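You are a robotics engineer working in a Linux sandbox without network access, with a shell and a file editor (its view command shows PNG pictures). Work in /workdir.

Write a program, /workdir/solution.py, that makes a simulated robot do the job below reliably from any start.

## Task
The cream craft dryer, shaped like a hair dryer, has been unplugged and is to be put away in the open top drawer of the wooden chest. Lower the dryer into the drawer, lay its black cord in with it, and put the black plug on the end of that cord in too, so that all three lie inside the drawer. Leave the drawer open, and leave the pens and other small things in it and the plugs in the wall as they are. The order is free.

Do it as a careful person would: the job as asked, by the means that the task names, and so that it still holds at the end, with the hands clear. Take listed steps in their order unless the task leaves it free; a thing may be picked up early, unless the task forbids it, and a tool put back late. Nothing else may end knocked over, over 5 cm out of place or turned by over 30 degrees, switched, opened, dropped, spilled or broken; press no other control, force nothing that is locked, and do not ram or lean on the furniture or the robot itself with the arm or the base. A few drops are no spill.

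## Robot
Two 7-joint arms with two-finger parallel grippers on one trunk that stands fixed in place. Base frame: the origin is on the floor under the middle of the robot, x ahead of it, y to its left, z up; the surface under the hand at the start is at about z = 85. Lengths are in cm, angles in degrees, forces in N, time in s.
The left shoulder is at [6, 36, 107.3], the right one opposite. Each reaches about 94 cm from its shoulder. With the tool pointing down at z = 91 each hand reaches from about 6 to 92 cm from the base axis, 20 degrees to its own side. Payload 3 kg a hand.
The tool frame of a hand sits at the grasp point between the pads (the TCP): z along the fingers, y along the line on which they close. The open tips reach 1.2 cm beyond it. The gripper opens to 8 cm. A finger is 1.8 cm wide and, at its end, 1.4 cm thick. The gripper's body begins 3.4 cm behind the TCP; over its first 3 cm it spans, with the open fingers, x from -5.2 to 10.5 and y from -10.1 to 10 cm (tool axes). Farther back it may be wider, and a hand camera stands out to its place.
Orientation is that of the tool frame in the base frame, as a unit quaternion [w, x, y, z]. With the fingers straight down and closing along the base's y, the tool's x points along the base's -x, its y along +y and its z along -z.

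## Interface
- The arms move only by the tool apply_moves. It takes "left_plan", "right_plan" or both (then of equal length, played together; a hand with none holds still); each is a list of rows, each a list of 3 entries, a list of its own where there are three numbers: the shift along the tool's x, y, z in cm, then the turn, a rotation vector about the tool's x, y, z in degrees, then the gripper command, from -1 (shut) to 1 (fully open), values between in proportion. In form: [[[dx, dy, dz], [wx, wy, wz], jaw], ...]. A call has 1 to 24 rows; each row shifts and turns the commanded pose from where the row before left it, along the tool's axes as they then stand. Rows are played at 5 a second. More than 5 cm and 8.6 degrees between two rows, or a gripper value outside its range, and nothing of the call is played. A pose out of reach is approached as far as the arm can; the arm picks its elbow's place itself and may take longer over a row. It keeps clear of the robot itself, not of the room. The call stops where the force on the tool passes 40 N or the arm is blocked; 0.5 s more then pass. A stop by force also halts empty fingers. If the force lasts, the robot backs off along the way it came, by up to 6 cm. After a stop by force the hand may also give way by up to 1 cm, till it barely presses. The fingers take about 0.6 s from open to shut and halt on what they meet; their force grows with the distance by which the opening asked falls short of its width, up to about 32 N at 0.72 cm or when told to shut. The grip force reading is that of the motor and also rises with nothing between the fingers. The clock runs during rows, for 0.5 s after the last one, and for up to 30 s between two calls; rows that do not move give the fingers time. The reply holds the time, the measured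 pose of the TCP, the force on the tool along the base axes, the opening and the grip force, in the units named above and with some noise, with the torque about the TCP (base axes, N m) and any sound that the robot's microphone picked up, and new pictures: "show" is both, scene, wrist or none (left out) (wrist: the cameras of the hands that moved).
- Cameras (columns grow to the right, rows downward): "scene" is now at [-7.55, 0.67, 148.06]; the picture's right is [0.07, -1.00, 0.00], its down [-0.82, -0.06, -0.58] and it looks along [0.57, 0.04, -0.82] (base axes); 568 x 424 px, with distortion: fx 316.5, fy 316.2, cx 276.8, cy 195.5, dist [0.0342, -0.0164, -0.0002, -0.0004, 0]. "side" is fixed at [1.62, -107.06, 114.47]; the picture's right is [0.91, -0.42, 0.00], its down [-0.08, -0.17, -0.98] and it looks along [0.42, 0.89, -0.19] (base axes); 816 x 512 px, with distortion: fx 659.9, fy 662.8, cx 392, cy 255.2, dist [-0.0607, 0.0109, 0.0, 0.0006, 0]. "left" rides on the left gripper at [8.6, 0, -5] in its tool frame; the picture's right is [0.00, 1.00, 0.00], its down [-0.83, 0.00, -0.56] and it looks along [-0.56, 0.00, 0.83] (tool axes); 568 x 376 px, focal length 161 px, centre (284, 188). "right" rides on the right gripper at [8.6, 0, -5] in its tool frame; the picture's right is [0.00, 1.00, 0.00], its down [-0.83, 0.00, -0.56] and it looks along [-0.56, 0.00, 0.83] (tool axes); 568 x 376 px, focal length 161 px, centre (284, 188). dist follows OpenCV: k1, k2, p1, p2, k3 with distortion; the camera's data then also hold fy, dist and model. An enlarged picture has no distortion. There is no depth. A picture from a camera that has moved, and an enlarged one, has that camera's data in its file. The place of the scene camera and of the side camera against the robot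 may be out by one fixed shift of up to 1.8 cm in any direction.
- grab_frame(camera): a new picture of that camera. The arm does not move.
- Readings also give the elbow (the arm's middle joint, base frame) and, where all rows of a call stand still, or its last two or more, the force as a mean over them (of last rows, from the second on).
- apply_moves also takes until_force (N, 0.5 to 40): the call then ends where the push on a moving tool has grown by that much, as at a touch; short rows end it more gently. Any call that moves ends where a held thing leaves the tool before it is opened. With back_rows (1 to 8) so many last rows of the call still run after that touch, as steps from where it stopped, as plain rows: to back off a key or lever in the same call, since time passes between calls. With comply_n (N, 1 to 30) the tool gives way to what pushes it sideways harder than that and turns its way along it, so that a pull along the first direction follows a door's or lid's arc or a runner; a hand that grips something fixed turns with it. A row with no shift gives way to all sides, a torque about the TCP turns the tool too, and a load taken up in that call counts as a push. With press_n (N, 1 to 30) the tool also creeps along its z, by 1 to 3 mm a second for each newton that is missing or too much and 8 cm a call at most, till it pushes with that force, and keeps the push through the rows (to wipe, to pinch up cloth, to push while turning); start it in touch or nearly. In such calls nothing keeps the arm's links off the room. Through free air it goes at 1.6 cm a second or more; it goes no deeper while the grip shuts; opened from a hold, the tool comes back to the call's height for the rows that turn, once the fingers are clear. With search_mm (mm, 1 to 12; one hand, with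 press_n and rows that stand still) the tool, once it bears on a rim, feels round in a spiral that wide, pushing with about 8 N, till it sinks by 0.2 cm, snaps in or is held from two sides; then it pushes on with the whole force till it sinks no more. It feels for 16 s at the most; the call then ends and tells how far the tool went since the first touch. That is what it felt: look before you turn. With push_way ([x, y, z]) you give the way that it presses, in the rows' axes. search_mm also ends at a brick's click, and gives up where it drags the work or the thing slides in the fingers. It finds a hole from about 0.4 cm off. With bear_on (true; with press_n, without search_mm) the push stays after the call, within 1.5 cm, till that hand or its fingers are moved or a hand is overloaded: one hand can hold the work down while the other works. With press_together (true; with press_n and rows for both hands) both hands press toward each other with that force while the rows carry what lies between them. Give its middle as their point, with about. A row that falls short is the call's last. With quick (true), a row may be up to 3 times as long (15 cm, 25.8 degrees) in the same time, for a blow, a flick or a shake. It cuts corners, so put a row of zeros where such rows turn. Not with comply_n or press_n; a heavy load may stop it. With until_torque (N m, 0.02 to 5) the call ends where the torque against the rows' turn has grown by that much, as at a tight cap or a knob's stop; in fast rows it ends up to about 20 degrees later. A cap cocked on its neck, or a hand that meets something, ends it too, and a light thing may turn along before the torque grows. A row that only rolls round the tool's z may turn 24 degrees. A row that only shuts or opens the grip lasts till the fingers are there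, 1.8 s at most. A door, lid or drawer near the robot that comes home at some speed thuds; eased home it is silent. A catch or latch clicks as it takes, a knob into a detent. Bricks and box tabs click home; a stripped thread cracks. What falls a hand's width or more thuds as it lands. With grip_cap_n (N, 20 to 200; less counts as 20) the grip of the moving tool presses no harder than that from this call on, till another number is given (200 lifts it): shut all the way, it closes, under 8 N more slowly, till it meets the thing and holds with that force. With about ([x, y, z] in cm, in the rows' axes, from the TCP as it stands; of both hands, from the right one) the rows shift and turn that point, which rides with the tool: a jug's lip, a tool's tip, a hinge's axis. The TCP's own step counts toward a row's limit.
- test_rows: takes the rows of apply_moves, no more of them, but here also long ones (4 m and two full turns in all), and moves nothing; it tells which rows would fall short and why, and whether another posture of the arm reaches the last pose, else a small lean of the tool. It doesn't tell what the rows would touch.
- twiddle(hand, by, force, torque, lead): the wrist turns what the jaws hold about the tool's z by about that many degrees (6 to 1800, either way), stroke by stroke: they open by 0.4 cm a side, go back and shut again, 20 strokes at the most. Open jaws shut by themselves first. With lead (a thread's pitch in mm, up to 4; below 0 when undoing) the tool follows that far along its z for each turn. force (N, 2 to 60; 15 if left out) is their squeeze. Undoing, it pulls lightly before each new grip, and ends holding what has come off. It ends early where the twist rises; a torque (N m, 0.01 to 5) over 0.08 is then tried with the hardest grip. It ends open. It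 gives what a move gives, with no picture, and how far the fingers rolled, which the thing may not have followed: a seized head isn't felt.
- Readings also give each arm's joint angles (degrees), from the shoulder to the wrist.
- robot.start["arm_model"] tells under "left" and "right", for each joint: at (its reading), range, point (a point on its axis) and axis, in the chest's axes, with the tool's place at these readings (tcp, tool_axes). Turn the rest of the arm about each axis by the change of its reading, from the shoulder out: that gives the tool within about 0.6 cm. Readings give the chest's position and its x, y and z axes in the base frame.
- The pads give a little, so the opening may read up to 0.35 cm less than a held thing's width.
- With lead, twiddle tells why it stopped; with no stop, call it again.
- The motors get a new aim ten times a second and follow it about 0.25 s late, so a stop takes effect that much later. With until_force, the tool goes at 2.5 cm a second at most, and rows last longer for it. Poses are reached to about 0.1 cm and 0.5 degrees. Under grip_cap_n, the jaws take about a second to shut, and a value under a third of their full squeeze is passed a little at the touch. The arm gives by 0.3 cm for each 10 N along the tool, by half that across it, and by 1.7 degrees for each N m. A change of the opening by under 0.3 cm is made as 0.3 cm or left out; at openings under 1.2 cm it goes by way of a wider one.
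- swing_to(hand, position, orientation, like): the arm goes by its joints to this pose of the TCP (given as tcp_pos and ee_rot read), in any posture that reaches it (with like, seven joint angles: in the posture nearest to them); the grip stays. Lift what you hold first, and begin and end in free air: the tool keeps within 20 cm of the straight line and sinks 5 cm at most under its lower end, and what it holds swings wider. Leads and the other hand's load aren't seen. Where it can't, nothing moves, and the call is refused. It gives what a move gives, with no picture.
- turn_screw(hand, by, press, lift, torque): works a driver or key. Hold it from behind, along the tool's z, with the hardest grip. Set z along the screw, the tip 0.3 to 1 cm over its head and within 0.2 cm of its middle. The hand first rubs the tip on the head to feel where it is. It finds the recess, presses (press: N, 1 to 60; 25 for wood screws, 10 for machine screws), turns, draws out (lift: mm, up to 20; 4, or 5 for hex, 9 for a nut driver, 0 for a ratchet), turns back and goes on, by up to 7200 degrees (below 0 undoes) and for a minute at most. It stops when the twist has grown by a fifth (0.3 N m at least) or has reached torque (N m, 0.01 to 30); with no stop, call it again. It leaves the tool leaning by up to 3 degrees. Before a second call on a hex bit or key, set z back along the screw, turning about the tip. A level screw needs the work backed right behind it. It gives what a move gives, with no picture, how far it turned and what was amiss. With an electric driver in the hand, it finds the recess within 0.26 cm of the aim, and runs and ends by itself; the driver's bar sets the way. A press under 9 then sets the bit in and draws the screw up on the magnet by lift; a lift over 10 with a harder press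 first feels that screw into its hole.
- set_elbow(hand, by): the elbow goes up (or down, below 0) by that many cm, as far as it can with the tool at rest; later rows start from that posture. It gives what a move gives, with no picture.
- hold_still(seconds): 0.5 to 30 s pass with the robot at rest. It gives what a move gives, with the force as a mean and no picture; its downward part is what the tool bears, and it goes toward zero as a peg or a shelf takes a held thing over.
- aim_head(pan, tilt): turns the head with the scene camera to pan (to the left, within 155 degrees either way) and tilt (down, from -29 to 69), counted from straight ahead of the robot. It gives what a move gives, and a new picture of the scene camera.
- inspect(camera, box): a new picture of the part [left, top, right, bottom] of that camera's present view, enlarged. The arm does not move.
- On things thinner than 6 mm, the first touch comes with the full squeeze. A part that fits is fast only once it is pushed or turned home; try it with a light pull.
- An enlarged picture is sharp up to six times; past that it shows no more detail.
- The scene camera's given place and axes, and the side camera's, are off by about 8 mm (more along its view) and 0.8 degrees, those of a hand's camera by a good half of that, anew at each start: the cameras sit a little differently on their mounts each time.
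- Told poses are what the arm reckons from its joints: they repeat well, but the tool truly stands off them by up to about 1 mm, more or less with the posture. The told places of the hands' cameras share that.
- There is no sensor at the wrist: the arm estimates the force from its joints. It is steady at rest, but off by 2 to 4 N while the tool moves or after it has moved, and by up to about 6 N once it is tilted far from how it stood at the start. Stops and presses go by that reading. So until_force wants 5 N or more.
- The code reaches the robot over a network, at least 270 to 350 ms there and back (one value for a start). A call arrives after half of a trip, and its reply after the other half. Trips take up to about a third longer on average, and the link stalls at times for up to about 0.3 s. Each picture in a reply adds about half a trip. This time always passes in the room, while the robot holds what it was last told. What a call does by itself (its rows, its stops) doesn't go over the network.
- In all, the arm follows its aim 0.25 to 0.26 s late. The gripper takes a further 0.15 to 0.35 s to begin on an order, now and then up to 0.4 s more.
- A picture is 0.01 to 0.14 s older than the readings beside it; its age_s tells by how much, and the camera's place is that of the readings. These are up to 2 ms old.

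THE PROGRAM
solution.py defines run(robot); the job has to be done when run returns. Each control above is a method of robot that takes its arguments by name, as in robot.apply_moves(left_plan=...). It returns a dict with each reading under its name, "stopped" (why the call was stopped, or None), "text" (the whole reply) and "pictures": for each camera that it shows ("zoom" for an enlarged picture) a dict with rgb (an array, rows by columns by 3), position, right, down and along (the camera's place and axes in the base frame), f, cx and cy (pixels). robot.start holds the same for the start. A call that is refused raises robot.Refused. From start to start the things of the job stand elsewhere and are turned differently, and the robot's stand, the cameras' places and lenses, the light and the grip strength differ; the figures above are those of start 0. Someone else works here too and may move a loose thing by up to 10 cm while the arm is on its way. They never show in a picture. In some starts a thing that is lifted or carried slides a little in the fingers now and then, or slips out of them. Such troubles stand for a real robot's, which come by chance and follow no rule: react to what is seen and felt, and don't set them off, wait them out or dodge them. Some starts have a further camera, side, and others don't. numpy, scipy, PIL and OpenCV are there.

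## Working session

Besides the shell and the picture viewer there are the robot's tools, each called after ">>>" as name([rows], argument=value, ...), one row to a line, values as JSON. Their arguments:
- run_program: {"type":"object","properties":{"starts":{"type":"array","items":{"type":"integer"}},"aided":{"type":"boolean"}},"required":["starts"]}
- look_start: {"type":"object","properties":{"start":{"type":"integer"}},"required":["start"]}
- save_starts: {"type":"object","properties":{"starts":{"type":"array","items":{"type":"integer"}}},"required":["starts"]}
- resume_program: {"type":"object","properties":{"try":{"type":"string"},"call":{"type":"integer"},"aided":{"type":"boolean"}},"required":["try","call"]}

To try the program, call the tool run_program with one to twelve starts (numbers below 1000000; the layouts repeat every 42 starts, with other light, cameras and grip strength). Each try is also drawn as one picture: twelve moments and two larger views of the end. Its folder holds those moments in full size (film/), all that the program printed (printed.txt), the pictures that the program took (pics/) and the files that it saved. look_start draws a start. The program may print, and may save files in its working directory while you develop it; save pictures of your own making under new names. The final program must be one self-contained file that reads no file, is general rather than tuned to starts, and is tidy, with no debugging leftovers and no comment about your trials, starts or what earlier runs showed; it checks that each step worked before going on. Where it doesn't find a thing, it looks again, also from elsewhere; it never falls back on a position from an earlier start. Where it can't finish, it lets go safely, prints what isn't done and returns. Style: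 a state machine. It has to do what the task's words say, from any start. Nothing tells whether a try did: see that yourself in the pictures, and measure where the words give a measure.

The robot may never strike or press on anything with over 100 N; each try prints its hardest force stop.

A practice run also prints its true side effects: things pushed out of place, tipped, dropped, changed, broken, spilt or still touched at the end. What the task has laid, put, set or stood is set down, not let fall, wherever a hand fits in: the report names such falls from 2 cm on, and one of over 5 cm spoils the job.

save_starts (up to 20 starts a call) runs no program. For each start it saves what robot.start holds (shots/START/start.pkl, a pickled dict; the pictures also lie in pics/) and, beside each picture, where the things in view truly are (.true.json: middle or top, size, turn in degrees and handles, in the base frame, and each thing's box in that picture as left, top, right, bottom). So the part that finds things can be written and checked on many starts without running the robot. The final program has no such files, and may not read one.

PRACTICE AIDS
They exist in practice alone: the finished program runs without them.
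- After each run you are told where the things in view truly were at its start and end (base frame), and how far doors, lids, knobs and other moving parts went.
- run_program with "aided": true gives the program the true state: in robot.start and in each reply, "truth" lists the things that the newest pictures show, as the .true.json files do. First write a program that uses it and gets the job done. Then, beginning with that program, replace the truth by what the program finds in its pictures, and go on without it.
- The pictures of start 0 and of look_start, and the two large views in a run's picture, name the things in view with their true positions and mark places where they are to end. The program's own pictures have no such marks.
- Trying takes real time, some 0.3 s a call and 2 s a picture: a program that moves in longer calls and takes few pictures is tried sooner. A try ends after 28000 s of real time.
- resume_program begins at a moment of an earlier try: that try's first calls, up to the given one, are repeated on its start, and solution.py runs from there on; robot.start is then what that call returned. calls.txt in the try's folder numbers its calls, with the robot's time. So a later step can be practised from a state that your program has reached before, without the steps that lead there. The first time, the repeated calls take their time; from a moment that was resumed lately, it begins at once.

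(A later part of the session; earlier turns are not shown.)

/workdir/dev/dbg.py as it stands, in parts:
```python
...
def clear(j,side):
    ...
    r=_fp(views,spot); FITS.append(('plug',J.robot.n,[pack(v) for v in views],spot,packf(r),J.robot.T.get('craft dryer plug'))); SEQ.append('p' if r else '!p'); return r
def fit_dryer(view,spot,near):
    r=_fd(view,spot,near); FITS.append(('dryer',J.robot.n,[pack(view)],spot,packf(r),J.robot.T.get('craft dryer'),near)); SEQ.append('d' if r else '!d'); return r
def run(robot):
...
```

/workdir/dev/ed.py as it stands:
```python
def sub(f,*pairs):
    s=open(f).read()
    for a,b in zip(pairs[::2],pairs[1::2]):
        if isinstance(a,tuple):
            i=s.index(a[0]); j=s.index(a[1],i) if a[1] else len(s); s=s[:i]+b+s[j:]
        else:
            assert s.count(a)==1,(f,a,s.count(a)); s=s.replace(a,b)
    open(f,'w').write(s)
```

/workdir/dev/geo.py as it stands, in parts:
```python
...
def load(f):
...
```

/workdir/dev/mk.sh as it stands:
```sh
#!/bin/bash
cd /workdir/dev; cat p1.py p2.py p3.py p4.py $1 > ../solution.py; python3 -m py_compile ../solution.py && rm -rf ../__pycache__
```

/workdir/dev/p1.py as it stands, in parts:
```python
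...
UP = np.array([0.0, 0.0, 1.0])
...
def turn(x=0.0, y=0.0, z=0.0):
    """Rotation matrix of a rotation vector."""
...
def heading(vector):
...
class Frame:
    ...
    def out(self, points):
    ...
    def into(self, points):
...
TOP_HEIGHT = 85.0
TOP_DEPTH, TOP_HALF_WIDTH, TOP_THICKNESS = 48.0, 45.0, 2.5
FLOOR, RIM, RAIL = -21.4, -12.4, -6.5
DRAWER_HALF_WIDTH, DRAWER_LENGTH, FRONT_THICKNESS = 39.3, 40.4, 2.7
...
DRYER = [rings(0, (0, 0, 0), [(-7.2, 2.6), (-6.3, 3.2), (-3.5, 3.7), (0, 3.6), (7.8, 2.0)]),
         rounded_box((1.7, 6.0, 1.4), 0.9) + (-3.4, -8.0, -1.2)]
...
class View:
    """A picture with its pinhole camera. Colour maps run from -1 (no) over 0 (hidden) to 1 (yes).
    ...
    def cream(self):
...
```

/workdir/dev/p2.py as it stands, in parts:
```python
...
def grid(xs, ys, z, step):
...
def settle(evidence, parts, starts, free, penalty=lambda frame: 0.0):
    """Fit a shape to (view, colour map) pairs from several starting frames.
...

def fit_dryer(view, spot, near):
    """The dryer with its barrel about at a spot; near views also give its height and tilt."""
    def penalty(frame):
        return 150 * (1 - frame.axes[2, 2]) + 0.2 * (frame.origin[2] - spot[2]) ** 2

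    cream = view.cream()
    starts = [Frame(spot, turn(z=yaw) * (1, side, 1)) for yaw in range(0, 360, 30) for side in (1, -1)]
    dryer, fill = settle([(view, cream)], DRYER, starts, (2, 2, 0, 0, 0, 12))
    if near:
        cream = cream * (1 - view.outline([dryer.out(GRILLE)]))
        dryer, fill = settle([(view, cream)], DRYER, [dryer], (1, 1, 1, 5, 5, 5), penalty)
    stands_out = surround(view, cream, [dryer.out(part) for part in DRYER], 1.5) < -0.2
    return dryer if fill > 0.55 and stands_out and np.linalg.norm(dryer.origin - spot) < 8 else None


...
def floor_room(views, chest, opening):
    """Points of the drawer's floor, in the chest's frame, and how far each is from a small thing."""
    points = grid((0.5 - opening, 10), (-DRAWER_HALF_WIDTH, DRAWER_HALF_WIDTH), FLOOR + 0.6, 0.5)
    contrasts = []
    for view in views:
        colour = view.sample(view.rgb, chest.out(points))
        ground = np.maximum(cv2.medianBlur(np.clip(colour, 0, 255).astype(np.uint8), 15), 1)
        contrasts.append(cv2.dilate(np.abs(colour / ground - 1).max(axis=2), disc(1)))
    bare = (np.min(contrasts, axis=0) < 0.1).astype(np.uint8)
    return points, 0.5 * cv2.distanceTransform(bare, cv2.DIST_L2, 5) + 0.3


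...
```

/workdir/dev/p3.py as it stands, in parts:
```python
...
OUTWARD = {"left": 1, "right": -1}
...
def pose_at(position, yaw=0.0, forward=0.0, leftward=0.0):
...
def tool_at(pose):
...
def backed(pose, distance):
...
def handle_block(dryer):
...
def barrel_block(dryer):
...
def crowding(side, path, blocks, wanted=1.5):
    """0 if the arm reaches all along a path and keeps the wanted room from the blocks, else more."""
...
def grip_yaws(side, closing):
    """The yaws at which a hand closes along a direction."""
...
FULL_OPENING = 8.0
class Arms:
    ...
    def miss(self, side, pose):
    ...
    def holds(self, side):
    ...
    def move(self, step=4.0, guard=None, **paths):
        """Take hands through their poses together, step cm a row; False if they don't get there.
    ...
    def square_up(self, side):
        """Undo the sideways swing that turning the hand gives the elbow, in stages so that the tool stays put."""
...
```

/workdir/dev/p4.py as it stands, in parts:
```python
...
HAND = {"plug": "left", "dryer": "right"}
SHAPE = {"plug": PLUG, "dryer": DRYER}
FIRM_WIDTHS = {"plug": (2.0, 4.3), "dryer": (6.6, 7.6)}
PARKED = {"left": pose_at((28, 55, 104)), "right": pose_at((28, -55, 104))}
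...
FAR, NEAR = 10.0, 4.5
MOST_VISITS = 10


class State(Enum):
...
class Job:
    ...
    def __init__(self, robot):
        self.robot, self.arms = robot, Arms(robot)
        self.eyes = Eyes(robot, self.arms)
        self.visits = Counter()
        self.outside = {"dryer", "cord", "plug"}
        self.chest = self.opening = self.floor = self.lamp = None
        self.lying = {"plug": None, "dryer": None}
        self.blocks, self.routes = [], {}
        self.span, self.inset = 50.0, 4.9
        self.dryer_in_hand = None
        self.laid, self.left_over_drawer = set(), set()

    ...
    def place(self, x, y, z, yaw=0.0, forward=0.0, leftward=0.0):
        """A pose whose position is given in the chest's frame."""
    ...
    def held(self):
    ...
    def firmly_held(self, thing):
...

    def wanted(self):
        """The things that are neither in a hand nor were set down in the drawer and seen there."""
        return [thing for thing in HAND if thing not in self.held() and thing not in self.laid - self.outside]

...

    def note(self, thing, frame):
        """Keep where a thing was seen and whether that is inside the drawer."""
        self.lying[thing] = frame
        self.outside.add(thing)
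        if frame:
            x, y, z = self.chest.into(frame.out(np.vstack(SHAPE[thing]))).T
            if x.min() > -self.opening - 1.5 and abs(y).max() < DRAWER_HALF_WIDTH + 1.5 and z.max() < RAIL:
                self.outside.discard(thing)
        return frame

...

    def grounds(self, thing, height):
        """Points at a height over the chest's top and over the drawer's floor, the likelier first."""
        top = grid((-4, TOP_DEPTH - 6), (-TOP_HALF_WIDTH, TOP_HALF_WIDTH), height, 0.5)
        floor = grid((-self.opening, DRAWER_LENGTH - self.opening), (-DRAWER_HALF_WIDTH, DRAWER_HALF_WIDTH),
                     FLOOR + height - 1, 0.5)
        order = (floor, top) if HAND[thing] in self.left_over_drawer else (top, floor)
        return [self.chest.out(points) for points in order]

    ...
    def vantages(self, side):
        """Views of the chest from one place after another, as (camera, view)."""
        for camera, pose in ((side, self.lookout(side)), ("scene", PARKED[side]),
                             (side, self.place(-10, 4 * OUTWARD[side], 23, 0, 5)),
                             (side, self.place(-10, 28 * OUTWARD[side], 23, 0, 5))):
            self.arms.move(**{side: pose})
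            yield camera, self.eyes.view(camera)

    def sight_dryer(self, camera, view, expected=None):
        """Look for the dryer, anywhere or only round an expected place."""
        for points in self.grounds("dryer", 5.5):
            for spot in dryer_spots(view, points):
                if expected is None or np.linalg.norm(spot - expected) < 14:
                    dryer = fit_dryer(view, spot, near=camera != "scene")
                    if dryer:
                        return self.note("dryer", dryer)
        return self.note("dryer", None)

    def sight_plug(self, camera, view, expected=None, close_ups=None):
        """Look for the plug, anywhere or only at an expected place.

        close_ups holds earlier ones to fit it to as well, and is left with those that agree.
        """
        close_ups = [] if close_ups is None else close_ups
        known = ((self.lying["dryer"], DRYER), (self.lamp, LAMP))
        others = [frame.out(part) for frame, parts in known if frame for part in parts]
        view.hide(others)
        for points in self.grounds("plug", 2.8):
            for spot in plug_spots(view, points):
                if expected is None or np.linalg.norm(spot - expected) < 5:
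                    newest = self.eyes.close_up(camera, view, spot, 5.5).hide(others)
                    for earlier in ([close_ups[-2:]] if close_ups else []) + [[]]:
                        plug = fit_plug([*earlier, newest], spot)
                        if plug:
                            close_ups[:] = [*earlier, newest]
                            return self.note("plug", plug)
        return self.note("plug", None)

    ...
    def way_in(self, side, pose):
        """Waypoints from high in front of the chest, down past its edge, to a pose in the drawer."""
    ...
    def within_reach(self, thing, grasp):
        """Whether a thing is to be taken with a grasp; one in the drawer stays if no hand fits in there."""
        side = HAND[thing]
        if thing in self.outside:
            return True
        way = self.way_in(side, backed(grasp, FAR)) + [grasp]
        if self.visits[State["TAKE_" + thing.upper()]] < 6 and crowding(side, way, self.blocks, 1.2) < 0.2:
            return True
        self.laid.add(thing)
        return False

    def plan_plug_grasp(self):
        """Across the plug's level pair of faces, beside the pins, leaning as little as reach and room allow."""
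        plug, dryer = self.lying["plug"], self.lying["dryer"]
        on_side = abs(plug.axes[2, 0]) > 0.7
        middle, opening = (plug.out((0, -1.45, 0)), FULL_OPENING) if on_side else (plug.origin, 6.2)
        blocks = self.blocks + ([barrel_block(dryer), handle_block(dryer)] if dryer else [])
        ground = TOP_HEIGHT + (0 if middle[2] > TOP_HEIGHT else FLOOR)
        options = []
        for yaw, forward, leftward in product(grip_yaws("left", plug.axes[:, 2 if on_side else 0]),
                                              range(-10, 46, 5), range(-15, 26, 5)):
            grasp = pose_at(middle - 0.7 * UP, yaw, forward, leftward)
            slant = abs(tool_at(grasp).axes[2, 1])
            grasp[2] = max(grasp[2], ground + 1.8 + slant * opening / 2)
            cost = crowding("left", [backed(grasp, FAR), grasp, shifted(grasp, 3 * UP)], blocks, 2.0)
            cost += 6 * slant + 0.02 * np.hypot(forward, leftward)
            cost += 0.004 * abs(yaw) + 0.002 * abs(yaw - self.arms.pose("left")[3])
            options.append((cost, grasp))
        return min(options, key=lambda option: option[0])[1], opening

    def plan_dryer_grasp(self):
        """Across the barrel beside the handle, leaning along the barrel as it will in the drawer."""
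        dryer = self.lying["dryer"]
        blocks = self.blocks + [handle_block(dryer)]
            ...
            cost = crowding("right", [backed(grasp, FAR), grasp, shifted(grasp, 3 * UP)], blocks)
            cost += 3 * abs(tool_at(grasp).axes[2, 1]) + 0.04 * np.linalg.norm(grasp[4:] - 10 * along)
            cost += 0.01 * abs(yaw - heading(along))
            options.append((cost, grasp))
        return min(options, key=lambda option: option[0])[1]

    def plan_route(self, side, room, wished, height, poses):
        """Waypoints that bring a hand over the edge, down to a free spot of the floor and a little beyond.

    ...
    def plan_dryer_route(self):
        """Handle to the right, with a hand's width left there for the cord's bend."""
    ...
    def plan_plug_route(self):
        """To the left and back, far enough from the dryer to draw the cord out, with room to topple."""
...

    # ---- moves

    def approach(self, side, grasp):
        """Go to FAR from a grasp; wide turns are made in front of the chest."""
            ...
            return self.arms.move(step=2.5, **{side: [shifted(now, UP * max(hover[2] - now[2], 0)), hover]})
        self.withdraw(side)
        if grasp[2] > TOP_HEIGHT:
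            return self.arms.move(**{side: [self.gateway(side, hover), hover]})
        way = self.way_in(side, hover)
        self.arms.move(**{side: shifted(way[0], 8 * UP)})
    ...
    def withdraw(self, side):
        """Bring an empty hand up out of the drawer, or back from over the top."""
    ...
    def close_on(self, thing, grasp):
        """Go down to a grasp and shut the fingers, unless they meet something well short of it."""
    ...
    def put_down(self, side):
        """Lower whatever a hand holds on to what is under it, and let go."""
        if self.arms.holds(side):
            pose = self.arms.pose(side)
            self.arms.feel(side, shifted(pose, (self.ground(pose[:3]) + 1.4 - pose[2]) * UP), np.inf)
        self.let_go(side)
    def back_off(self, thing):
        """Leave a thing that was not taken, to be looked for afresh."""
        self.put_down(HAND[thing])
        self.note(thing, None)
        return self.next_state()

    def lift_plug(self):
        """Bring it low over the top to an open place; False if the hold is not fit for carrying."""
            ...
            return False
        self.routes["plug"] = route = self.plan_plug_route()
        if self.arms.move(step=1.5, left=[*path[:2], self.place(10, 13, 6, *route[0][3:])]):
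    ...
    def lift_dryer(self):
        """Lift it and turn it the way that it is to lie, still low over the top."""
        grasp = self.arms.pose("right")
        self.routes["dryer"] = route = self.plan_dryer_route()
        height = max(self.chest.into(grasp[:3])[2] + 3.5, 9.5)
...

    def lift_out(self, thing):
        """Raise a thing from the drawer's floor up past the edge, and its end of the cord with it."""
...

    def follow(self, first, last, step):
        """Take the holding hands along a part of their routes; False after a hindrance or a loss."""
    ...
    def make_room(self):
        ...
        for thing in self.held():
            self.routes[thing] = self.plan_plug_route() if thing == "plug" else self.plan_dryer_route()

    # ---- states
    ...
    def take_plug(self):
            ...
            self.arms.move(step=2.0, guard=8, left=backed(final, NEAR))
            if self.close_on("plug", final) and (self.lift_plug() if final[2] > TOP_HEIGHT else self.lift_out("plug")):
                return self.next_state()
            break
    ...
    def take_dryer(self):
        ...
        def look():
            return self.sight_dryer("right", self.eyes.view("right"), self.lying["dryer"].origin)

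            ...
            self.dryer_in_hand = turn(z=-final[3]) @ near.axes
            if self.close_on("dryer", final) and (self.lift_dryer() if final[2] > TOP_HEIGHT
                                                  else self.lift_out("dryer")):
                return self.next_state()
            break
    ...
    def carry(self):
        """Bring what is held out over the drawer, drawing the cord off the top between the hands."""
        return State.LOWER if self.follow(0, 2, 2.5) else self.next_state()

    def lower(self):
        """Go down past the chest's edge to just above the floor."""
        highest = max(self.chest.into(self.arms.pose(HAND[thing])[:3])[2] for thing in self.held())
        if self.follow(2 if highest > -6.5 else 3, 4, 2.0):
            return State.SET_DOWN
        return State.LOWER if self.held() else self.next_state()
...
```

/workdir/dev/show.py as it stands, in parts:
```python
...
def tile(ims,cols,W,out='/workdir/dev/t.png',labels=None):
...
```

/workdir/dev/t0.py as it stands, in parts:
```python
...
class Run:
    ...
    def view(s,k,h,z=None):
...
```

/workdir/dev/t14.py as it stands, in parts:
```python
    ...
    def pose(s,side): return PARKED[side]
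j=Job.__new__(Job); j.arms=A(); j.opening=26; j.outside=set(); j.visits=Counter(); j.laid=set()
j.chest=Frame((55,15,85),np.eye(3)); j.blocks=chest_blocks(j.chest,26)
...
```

View /workdir/dev/t.png

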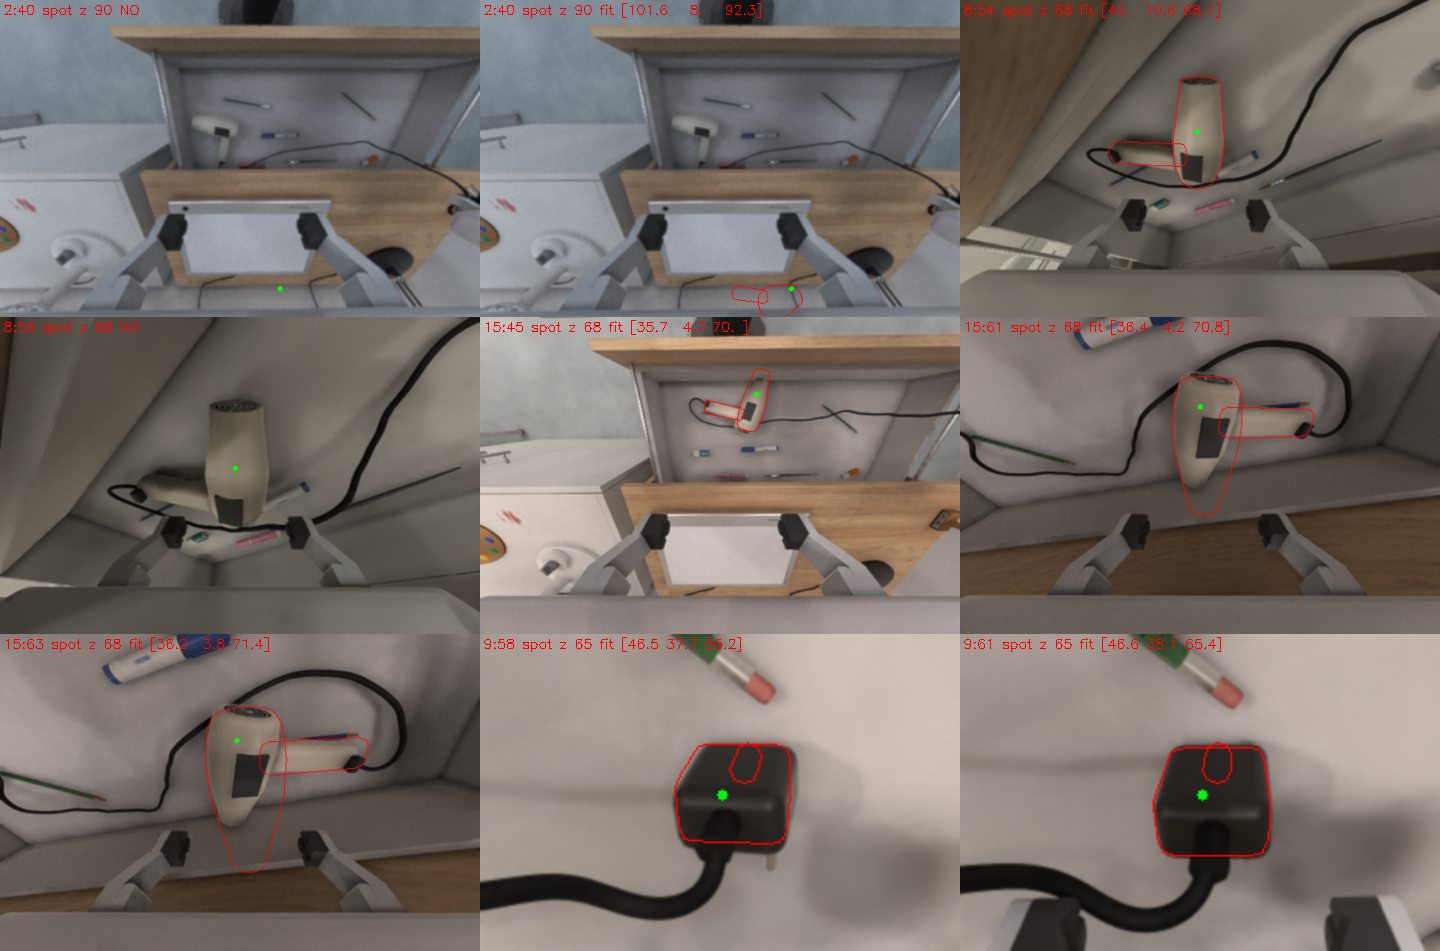

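```bash
cd /workdir/dev; cat > t18.py <<'E'
from t0 import *
def get(run,n,call):
    for f in pickle.load(open(f'../runs/{run}_start{n}/views.pkl','rb'))['fits']:
        if f[1]==call and f[0]=='dryer': return View(*f[2][-1]),f
if __name__=='__main__':
    ims=[]
    for a in (('034',2,40),('034',8,56),('034',15,63),('034',5,55)):
        try: v,f=get(*a)
        except TypeError: print([x[1] for x in pickle.load(open(f'../runs/{a[0]}_start{a[1]}/views.pkl','rb'))['fits']]); continue
        tint=v.warmth-v.cast; g=np.log(v.rgb[...,1]**2/(v.rgb[...,0]*v.rgb[...,2])); g=cv2.GaussianBlur(g,(0,0),1)
        ims+=[v.cream(),(tint*5).astype(np.float32),((g-np.median(g))*15).astype(np.float32)]
    tile(ims,3,420)
E
rm -f t.png; python3 t18.py
```

```text
(no output)
```

View /workdir/dev/t.png

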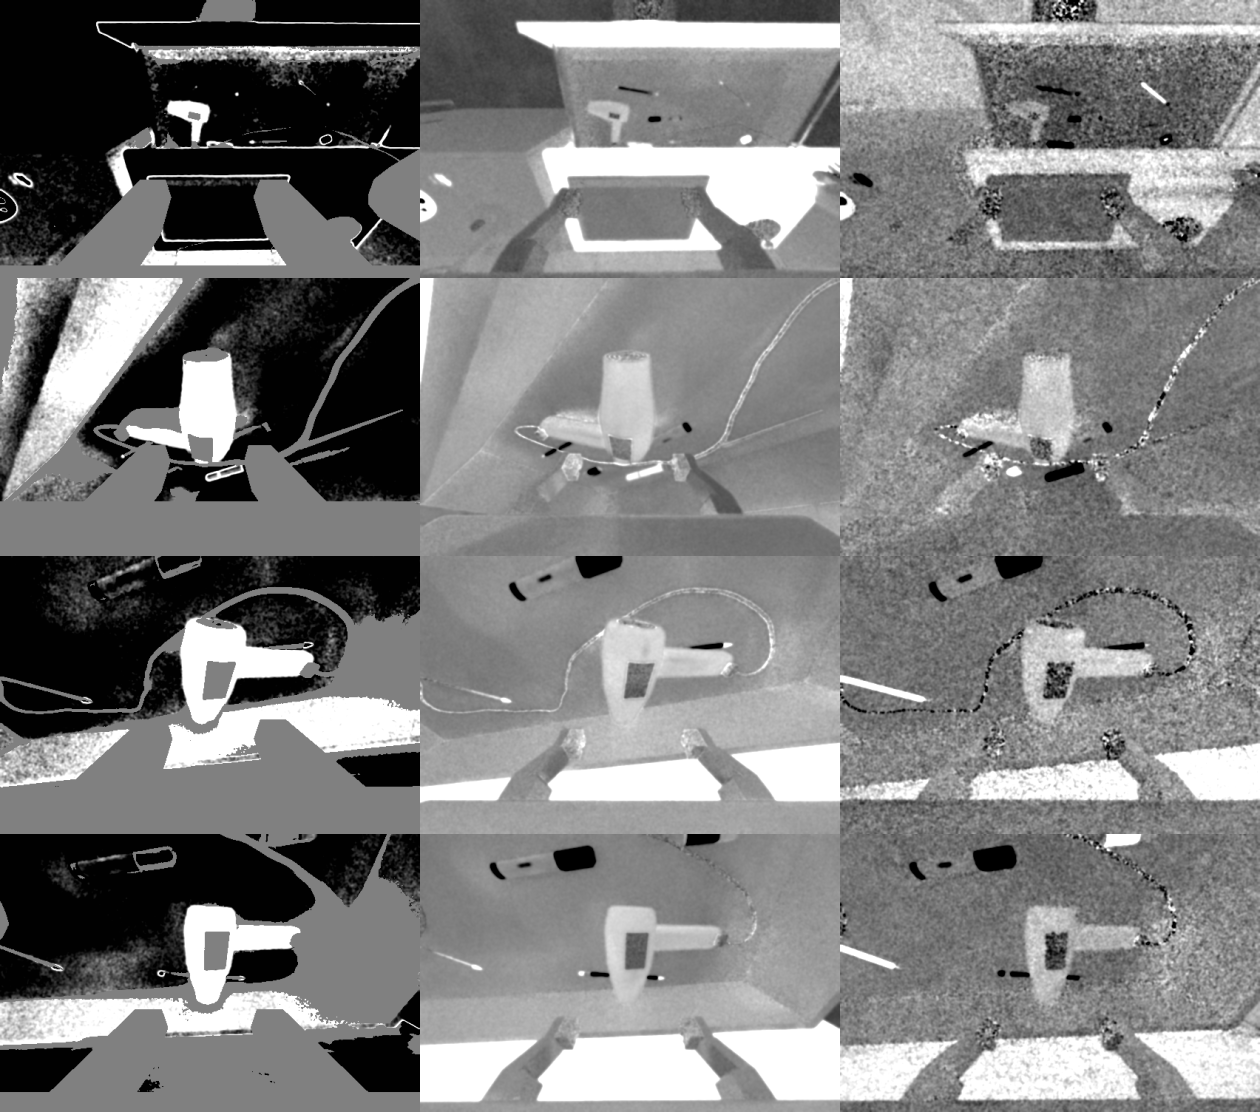

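```bash
cd /workdir/dev; python3 - <<'E'
from ed import sub
sub('p2.py',
'''        return 150 * (1 - frame.axes[2, 2]) + 0.2 * (frame.origin[2] - spot[2]) ** 2
''','''        rise = frame.origin[2] - spot[2]
        return 150 * (1 - frame.axes[2, 2]) + 0.2 * rise ** 2 + 20 * max(rise - 0.9, 0) ** 2
''',
'''    bare = (np.min(contrasts, axis=0) < 0.1).astype(np.uint8)
''','''    bare = (np.min(contrasts, axis=0) < 0.1).astype(np.uint8)
    bare[0] = bare[:, 0] = bare[:, -1] = 0
''',
'how far each is from a small thing."""','how far each is from a small thing or a wall."""')
sub('p4.py',
'''FIRM_WIDTHS =''','''HEIGHTS_ON_TOP, HEIGHTS_ON_FLOOR = {"plug": 2.8, "dryer": 5.5}, {"plug": 1.8, "dryer": 3.9}
FIRM_WIDTHS =''',
'''MOST_VISITS = 10
''','''MOST_VISITS, MOST_DRAWER_TRIES = 10, 3
''',
'''        self.visits = Counter()
''','''        self.visits, self.drawer_tries = Counter(), Counter()
''',
('''    def wanted(self):''','''    def note('''),
'''    def highest(self):
        """Height of the highest holding hand in the chest's frame."""
        return max(self.arms.pose(HAND[thing])[2] for thing in self.held()) - TOP_HEIGHT

    def wanted(self):
        """The things to fetch: first those not seen in the drawer, last those that fell into it."""
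        loose = [thing for thing in HAND if thing not in self.held()]
        fallen = [thing for thing in loose if thing not in self.laid and not self.held()]
        return [thing for thing in loose if thing in self.outside] or fallen

    def next_state(self):
        for thing in self.wanted():
            return State["TAKE_" + thing.upper()] if self.lying[thing] else State.FIND
        return State.CARRY if self.held() else State.CHECK

''',
('''    def grounds(self''','''        order = (floor'''),
'''    def grounds(self, thing):
        """Points where a thing's middle may be, over the top and over the drawer's floor, the likelier first."""
        height = HEIGHTS_ON_TOP[thing]
        top = grid((-4, TOP_DEPTH - 2.2 * height), (-TOP_HALF_WIDTH, TOP_HALF_WIDTH), height, 0.5)
        floor = grid((-self.opening, DRAWER_LENGTH - self.opening), (-DRAWER_HALF_WIDTH, DRAWER_HALF_WIDTH),
                     FLOOR + HEIGHTS_ON_FLOOR[thing], 0.5)
''',
'self.grounds("dryer", 5.5)','self.grounds("dryer")',
'self.grounds("plug", 2.8)','self.grounds("plug")',
'''            self.arms.move(**{side: pose})
            yield camera, self.eyes.view(camera)
''','''            self.arms.move(**{side: pose})
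            yield camera, self.eyes.view(camera)
            self.make_way_for(side)
''',
'''        if self.visits[State["TAKE_" + thing.upper()]] < 6 and crowding(side, way, self.blocks, 1.2) < 0.2:
''','''        if self.drawer_tries[thing] < MOST_DRAWER_TRIES and crowding(side, way, self.blocks, 1.2) < 0.2:
''',
'''            cost += 3 * abs(tool_at(grasp).axes[2, 1]) + 0.04 * np.linalg.norm(grasp[4:] - 10 * along)
            cost += 0.01 * abs(yaw - heading(along))
''','''            cost += 3 * abs(tool_at(grasp).axes[2, 1]) + 0.04 * np.linalg.norm(grasp[4:] - 10 * turn(z=yaw)[:2, 0])
            cost += 0.01 * abs(yaw - heading(along))
''',
('''    def plan_route(self''','''    # ---- moves'''),
'''    def room_for(self, thing, yaw):
        """For each point of the floor, the room left round a thing laid there by a hand at some yaw."""
        if thing == "plug":
            return self.floor[1] - 4.5
        axes, footprint = self.chest.axes.T @ turn(z=yaw) @ self.dryer_in_hand, np.zeros((65, 65), np.uint8)
        for part in DRYER:
            cv2.fillConvexPoly(footprint, cv2.convexHull(np.int32(np.rint(32 + 2 * part @ axes[1::-1].T))), 1)
        return cv2.erode(self.floor[1], footprint)

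    def plan_route(self, thing, wished, choices):
        """Waypoints that bring a thing over the edge, down to a free spot near a wished one and a little beyond.

        choices are the hand's angles to choose from, best first.
        """
        side, points = HAND[thing], self.floor[0][::2, ::2].reshape(-1, 3)
        misfit = np.maximum(1.5 - self.room_for(thing, choices[0][0])[::2, ::2].ravel(), 0) ** 2
        misfit += 0.06 * np.linalg.norm(points[:, :2] - wished, axis=1) + 0.1 * np.maximum(points[:, 1] - wished[1], 0)
        misfit[points[:, 0] > -self.inset] = np.inf
        options = []
        for index, (rank, angles) in product(np.argsort(misfit)[:120], enumerate(choices)):
            rest = self.place(*points[index, :2], FLOOR + HEIGHTS_ON_FLOOR[thing] + 0.4, *angles)
            options.append((misfit[index] + 0.1 * rank + 2 * crowding(side, [rest], self.blocks, 1.3), rest))
        rest = min(options, key=lambda option: option[0])[1]
        way = self.way_in(side, backed(rest, 4))
        x, _, z = self.chest.into(self.arms.pose(side)[:3])
        edge = self.place(0, self.chest.into(rest[:3])[1], 9.5, *rest[3:]) if x > -5 and z > 0 else way[0]
        return [edge, *way, backed(rest, -1.2)]

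    def plan_carry(self, thing):
        """The dryer to the right, clear of the wall by the cord's bend; the plug so far left as to draw the cord out."""
        pose, dryer_y = self.arms.pose(HAND[thing]), 22 - DRAWER_HALF_WIDTH
        if thing == "plug":
            choices = [(np.clip(pose[3], -15, 15), forward, 0) for forward in (4, 0)]
            return self.plan_route(thing, (-5, min(dryer_y + self.span, DRAWER_HALF_WIDTH - 12)), choices)
        yaw = (heading(self.chest.axes[:, 0]) - heading(self.dryer_in_hand[:, 0]) + 90) % 180 - 90
        forward, leftward, _ = turn(z=yaw - pose[3]) @ (*pose[4:], 0)
        choices = [(yaw, np.clip(forward, 6, 16) - less, np.clip(leftward, -8, 8)) for less in (0, 4, 8)]
        return self.plan_route(thing, (-6, dryer_y), choices)

''',
'''    def approach(self, side, grasp):''','''    def make_way_for(self, side):
        """Park the other hand, unless it holds something."""
        other, = set(OUTWARD) - {side}
        if not self.arms.holds(other) and self.arms.miss(other, PARKED[other]) > 5:
            self.arms.move(**{other: PARKED[other]})

    def approach(self, side, grasp):''',
'''        self.withdraw(side)
        if grasp[2] > TOP_HEIGHT:
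''','''        self.withdraw(side)
        self.make_way_for(side)
        if grasp[2] > TOP_HEIGHT:
''',
'''        """Lower whatever a hand holds on to what is under it, and let go."""
        if self.arms.holds(side):
            pose = self.arms.pose(side)
''','''        """Lower whatever a hand holds on to what is under it, away from the top's edge, and let go."""
        if self.arms.holds(side):
            pose = self.arms.pose(side)
            x, y, z = self.chest.into(pose[:3])
            if z > 5 and -9 < x < 8:
                pose = self.place(8, y, z, *pose[3:])
                self.arms.move(guard=10, **{side: pose})
''',
'''        self.put_down(HAND[thing])
        self.note(thing, None)
''','''        self.drawer_tries[thing] += self.arms.pose(HAND[thing])[2] < TOP_HEIGHT
        self.put_down(HAND[thing])
        self.note(thing, None)
''',
'''self.routes["plug"] = route = self.plan_plug_route()''','''self.routes["plug"] = route = self.plan_carry("plug")''',
'''self.routes["dryer"] = route = self.plan_dryer_route()''','''self.routes["dryer"] = route = self.plan_carry("dryer")''',
('''    def lift_out(self''','''    def follow(self'''),
'''    def lift_in_drawer(self, thing):
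        """Raise a thing just off the floor, or up past the edge if the cord was seen hanging out."""
        side = HAND[thing]
        raised = backed(self.arms.pose(side), 4)
        if self.visits[State.CHECK]:
            self.routes[thing] = route = self.plan_carry(thing)
            path = [*self.way_in(side, raised)[::-1], route[0]]
        else:
            self.routes[thing] = self.plan_route(thing, self.chest.into(raised[:3])[:2], [raised[3:]])
            path = [raised]
        if not self.arms.move(step=2.0, guard=15, **{side: path}):
            return False
        if self.visits[State.CHECK]:
            self.arms.square_up(side)
        return self.firmly_held(thing)

    def pick_up(self, thing, grasp):
        if not self.close_on(thing, grasp):
            return False
        if grasp[2] < TOP_HEIGHT:
            return self.lift_in_drawer(thing)
        return self.lift_plug() if thing == "plug" else self.lift_dryer()

''',
'''            self.routes[thing] = self.plan_plug_route() if thing == "plug" else self.plan_dryer_route()
''','''            self.routes[thing] = self.plan_carry(thing)
''',
'''            if self.close_on("plug", final) and (self.lift_plug() if final[2] > TOP_HEIGHT else self.lift_out("plug")):
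''','''            if self.pick_up("plug", final):
''',
'''            if self.close_on("dryer", final) and (self.lift_dryer() if final[2] > TOP_HEIGHT
                                                  else self.lift_out("dryer")):
''','''            if self.pick_up("dryer", final):
''',
'''        return State.LOWER if self.follow(0, 2, 2.5) else self.next_state()
''','''        return State.LOWER if self.highest() < RAIL or self.follow(0, 2, 2.5) else self.next_state()
''',
'''        highest = max(self.chest.into(self.arms.pose(HAND[thing])[:3])[2] for thing in self.held())
        if self.follow(2 if highest > -6.5 else 3, 4, 2.0):
''','''        if self.follow(3 if self.highest() < RAIL else 2, 4, 2.0):
''')
E
./mk.sh dbg.py; cat > t19.py <<'E'
from t18 import *
import t0
vals=[]
_s=t0.surround; _t=t0.settle
def sur(*a): v=_s(*a); vals.append(round(float(v),2)); return v
def st(*a): r=_t(*a); vals.append(round(float(r[1]),2)); st.last=r[0]; return r
t0.surround=sur; t0.settle=st
for run,n in (('034',8),('034',15),('034',5),('034',14),('034',3),('034',17),('033',30)):
    for f in pickle.load(open(f'../runs/{run}_start{n}/views.pkl','rb'))['fits']:
        if f[0]=='dryer' and f[3][2]<80 and f[1]<80:
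            vals.clear(); r=fit_dryer(View(*f[2][0]),f[3]-.6*UP,f[6]); F=st.last
            print(n,f[1],vals,'ok' if r else 'NO',(F.out((0,-5.1,0))-f[5]['centre']).round(1)[:2],F.origin[2].round(1),'yaw',round(heading(F.axes[:,0])),f[5]['yaw'])
E
python3 t19.py
```

```text
8 38 [0.84, 0.82, -0.87] ok [ 0.2 -0.1] 67.9 yaw 143 142.0
8 54 [0.75, 0.71, -0.78] ok [-0. -0.] 68.1 yaw 141 142.0
8 56 [0.47, 0.42, -0.25] NO [-3.9  2.9] 68.3 yaw -92 142.0
8 59 [0.84, 0.82, -0.92] ok [ 0.1 -0.2] 67.9 yaw 143 142.0
8 62 [0.74, 0.7, -0.74] ok [ 0.  -0.1] 68.1 yaw 141 142.0
8 64 [0.47, 0.43, -0.24] NO [-3.6  2.8] 68.0 yaw -93 142.0
8 67 [0.84, 0.83, -0.92] ok [ 0.1 -0.3] 67.9 yaw 143 142.0
8 70 [0.74, 0.7, -0.74] ok [ 0.  -0.1] 68.2 yaw 141 142.0
8 72 [0.47, 0.43, -0.27] NO [-3.5  2.8] 67.9 yaw -92 142.0
8 72 [0.42, 0.36, -0.22] NO [-4.2  1.7] 67.4 yaw 11 142.0
8 75 [0.84, 0.84, -0.92] ok [ 0.1 -0.2] 67.5 yaw 143 142.0
8 79 [0.74, 0.7, -0.76] ok [ 0. -0.] 68.2 yaw 141 142.0
15 45 [0.84, 0.81, -0.53] ok [-0.5 -0.1] 68.4 yaw 168 159.0
15 61 [0.77, 0.75, -0.41] ok [ 0.1 -0.2] 68.4 yaw 162 160.0
15 63 [0.77, 0.75, -0.36] ok [-0.1 -0.3] 68.5 yaw 164 160.0
15 74 [0.82, 0.8, -0.41] ok [-0.7 -0.1] 68.4 yaw 164 155.0
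15 77 [0.82, 0.79, -0.27] ok [ 0.1 -0.3] 68.5 yaw 159 155.0
15 79 [0.69, 0.67, -0.09] NO [ -5.  -11.4] 68.6 yaw -28 155.0
5 39 [0.81, 0.79, -0.64] ok [ 0.6 -0.2] 67.8 yaw 173 173.0
5 55 [0.77, 0.76, -0.47] ok [ 0.3 -0.1] 67.8 yaw 173 173.0
5 57 [0.74, 0.73, -0.44] ok [ 0.3 -0.1] 67.7 yaw 173 173.0
14 39 [0.77, 0.78, -0.89] ok [ 0.1 -0. ] 67.3 yaw -84 -85.0
14 55 [0.83, 0.78, -0.8] ok [0.  0.3] 67.3 yaw -87 -87.0
14 57 [0.85, 0.76, -0.73] ok [-0.   0.3] 67.5 yaw -88 -87.0
14 69 [0.8, 0.81, -0.97] ok [0. 0.] 67.4 yaw -95 -95.0
14 73 [0.81, 0.76, -0.88] ok [0.2 0.1] 67.6 yaw -95 -95.0
14 75 [0.83, 0.77, -0.76] ok [0.2 0. ] 67.6 yaw -95 -95.0
3 46 [0.87, 0.85, -0.91] ok [ 0. -0.] 67.5 yaw -17 -16.0
3 63 [0.7, 0.66, -0.89] ok [-0.3  0.3] 67.4 yaw -15 -16.0
3 65 [0.64, 0.63, -0.89] ok [-0.3  0.2] 67.4 yaw -16 -16.0
17 50 [0.88, 0.87, -0.69] ok [-0.3  0.4] 67.5 yaw -63 -61.0
17 52 [0.88, 0.86, -0.69] ok [-0.4  0.3] 67.5 yaw -63 -61.0
30 12 [0.68, -0.88] ok [ 0.3 -1.1] 67.5 yaw 178 178.0
30 18 [0.75, 0.72, -0.74] ok [ 0.1 -0.3] 67.9 yaw 178 178.0
30 20 [0.75, 0.74, -0.88] ok [ 0.2 -0.3] 67.8 yaw 178 178.0
30 34 [0.81, 0.76, -0.83] ok [ 0.3 -0.2] 67.5 yaw -179 180.0
```

```bash
cd /workdir/dev; python3 - <<'E'
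from ed import sub
sub('p2.py','max(rise - 0.9, 0)','max(rise - 0.3, 0)',
'''def fit_dryer(view, spot, near):
    """The dryer with its barrel about at a spot; near views also give its height and tilt."""
''','''def fit_dryer(view, spot, near, guess=None):
    """The dryer with its barrel about at a spot, and hardly higher; near views also give its height and tilt."""
''',
'''    dryer, fill = settle([(view, cream)], DRYER, starts, (2''','''    dryer, fill = settle([(view, cream)], DRYER, starts + ([guess] if guess else []), (2''')
sub('p4.py','"dryer": 5.5}','"dryer": 6.0}','"dryer": 3.9}','"dryer": 3.7}',
'''FLOOR + HEIGHTS_ON_FLOOR[thing] + 0.4, *angles)''','''FLOOR + HEIGHTS_ON_FLOOR[thing] + 0.5, *angles)''',
'''        """Look for the dryer, anywhere or only round an expected place."""
''','''        """Look for the dryer, anywhere or only round an expected frame."""
''',
'''np.linalg.norm(spot - expected) < 14:
                    dryer = fit_dryer(view, spot, near=camera != "scene")
''','''np.linalg.norm(spot - expected.origin) < 14:
                    dryer = fit_dryer(view, spot, camera != "scene", expected)
''',
'''self.eyes.view("right"), self.lying["dryer"].origin)''','''self.eyes.view("right"), self.lying["dryer"])''',
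('''        options = []
        for yaw, forward, leftward in product(grip_yaws("left"''','''            grasp = pose_at(middle'''),
'''        askew = (0,) if middle[2] > TOP_HEIGHT else (0, -25, 25)
        options = []
        for square, skew, forward, leftward in product(grip_yaws("left", plug.axes[:, 2 if on_side else 0]), askew,
                                                       range(-20 if askew[1:] else -10, 46, 5), range(-15, 26, 5)):
            yaw = square + skew
''',
'''            cost += 6 * slant + 0.02 * np.hypot(forward, leftward)
''','''            cost += 6 * slant + 0.02 * np.hypot(forward, leftward) + 0.03 * abs(skew)
''')
sub('dbg.py','''def fit_dryer(view,spot,near):
    r=_fd(view,spot,near);''','''def fit_dryer(view,spot,near,guess=None):
    r=_fd(view,spot,near,guess);''')
E
./mk.sh dbg.py; sed -i "s/j.laid=set()/j.laid=set(); j.drawer_tries=Counter()/" t14.py; python3 t14.py
```

```text
-21 0(-65 -20 -10) 0(-35 -20 25) 0(-55 -20 -10) 1(-180 -20 0) 1(-175 -20 0) 0(-145 -20 25) dryer 0 0 0 0 0
-17 1(-65 -20 25) 1(-35 -15 10) 1(-30 -20 10) 1(-180 -15 0) 1(30 -20 -10) 1(-145 -10 -5) dryer 0 1 1 0 0
-13 1(-90 0 -5) 1(-60 5 -10) 1(-30 -10 5) 1(0 -5 0) 1(30 -10 -5) 1(-120 -5 -10) dryer 1 1 1 1 1
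-9 1(-65 10 -15) 1(-60 10 -15) 1(-30 0 0) 1(0 0 0) 1(30 0 0) 1(-120 15 25) dryer 1 1 1 1 1
-5 1(-115 20 25) 1(-35 15 -10) 1(-30 15 -10) 1(0 10 0) 1(30 35 20) 1(-120 20 25) dryer 1 1 1 1 1
-2 1(-115 35 25) 1(-35 25 -15) 1(-30 25 -15) 1(0 20 0) 1(30 25 15) 1(-145 35 25) dryer 0 1 1 1 1
0.584660681811246
```

```bash
cd /workdir/dev; python3 - <<'E'
from ed import sub
sub('p4.py',
('''        on_side = abs(plug.axes[2, 0]) > 0.7''','''            grasp = pose_at(middle'''),
'''        on_top, on_side = plug.origin[2] > TOP_HEIGHT, abs(plug.axes[2, 0]) > 0.7
        middle, opening = (plug.out((0, -1.45, 0)), FULL_OPENING) if on_side else (plug.origin, 6.2)
        blocks = self.blocks + ([barrel_block(dryer), handle_block(dryer)] if dryer else [])
        ground, skews = (TOP_HEIGHT, (0,)) if on_top else (TOP_HEIGHT + FLOOR, (0, -20, 20))
        options = []
        for square, skew, forward, leftward in product(grip_yaws("left", plug.axes[:, 2 if on_side else 0]), skews,
                                                       range(-20, 46, 5), range(-15, 26, 5)):
            yaw = square + skew
''')
E
cat dbg.py e8.py > /tmp/x.py; ./mk.sh /tmp/x.py; sed -n '/def plan_plug_grasp/,/def plan_dryer_grasp/p' p4.py
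```

```text
    def plan_plug_grasp(self):
        """Across the plug's level pair of faces, beside the pins, leaning as little as reach and room allow."""
        plug, dryer = self.lying["plug"], self.lying["dryer"]
        on_top, on_side = plug.origin[2] > TOP_HEIGHT, abs(plug.axes[2, 0]) > 0.7
        middle, opening = (plug.out((0, -1.45, 0)), FULL_OPENING) if on_side else (plug.origin, 6.2)
        blocks = self.blocks + ([barrel_block(dryer), handle_block(dryer)] if dryer else [])
        ground, skews = (TOP_HEIGHT, (0,)) if on_top else (TOP_HEIGHT + FLOOR, (0, -20, 20))
        options = []
        for square, skew, forward, leftward in product(grip_yaws("left", plug.axes[:, 2 if on_side else 0]), skews,
                                                       range(-20, 46, 5), range(-15, 26, 5)):
            yaw = square + skew
            grasp = pose_at(middle - 0.7 * UP, yaw, forward, leftward)
            slant = abs(tool_at(grasp).axes[2, 1])
            grasp[2] = max(grasp[2], ground + 1.8 + slant * opening / 2)
            cost = crowding("left", [backed(grasp, FAR), grasp, shifted(grasp, 3 * UP)], blocks, 2.0)
            cost += 6 * slant + 0.02 * np.hypot(forward, leftward) + 0.03 * abs(skew)
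            cost += 0.004 * abs(yaw) + 0.002 * abs(yaw - self.arms.pose("left")[3])
            options.append((cost, grasp))
        return min(options, key=lambda option: option[0])[1], opening

    def plan_dryer_grasp(self):
```

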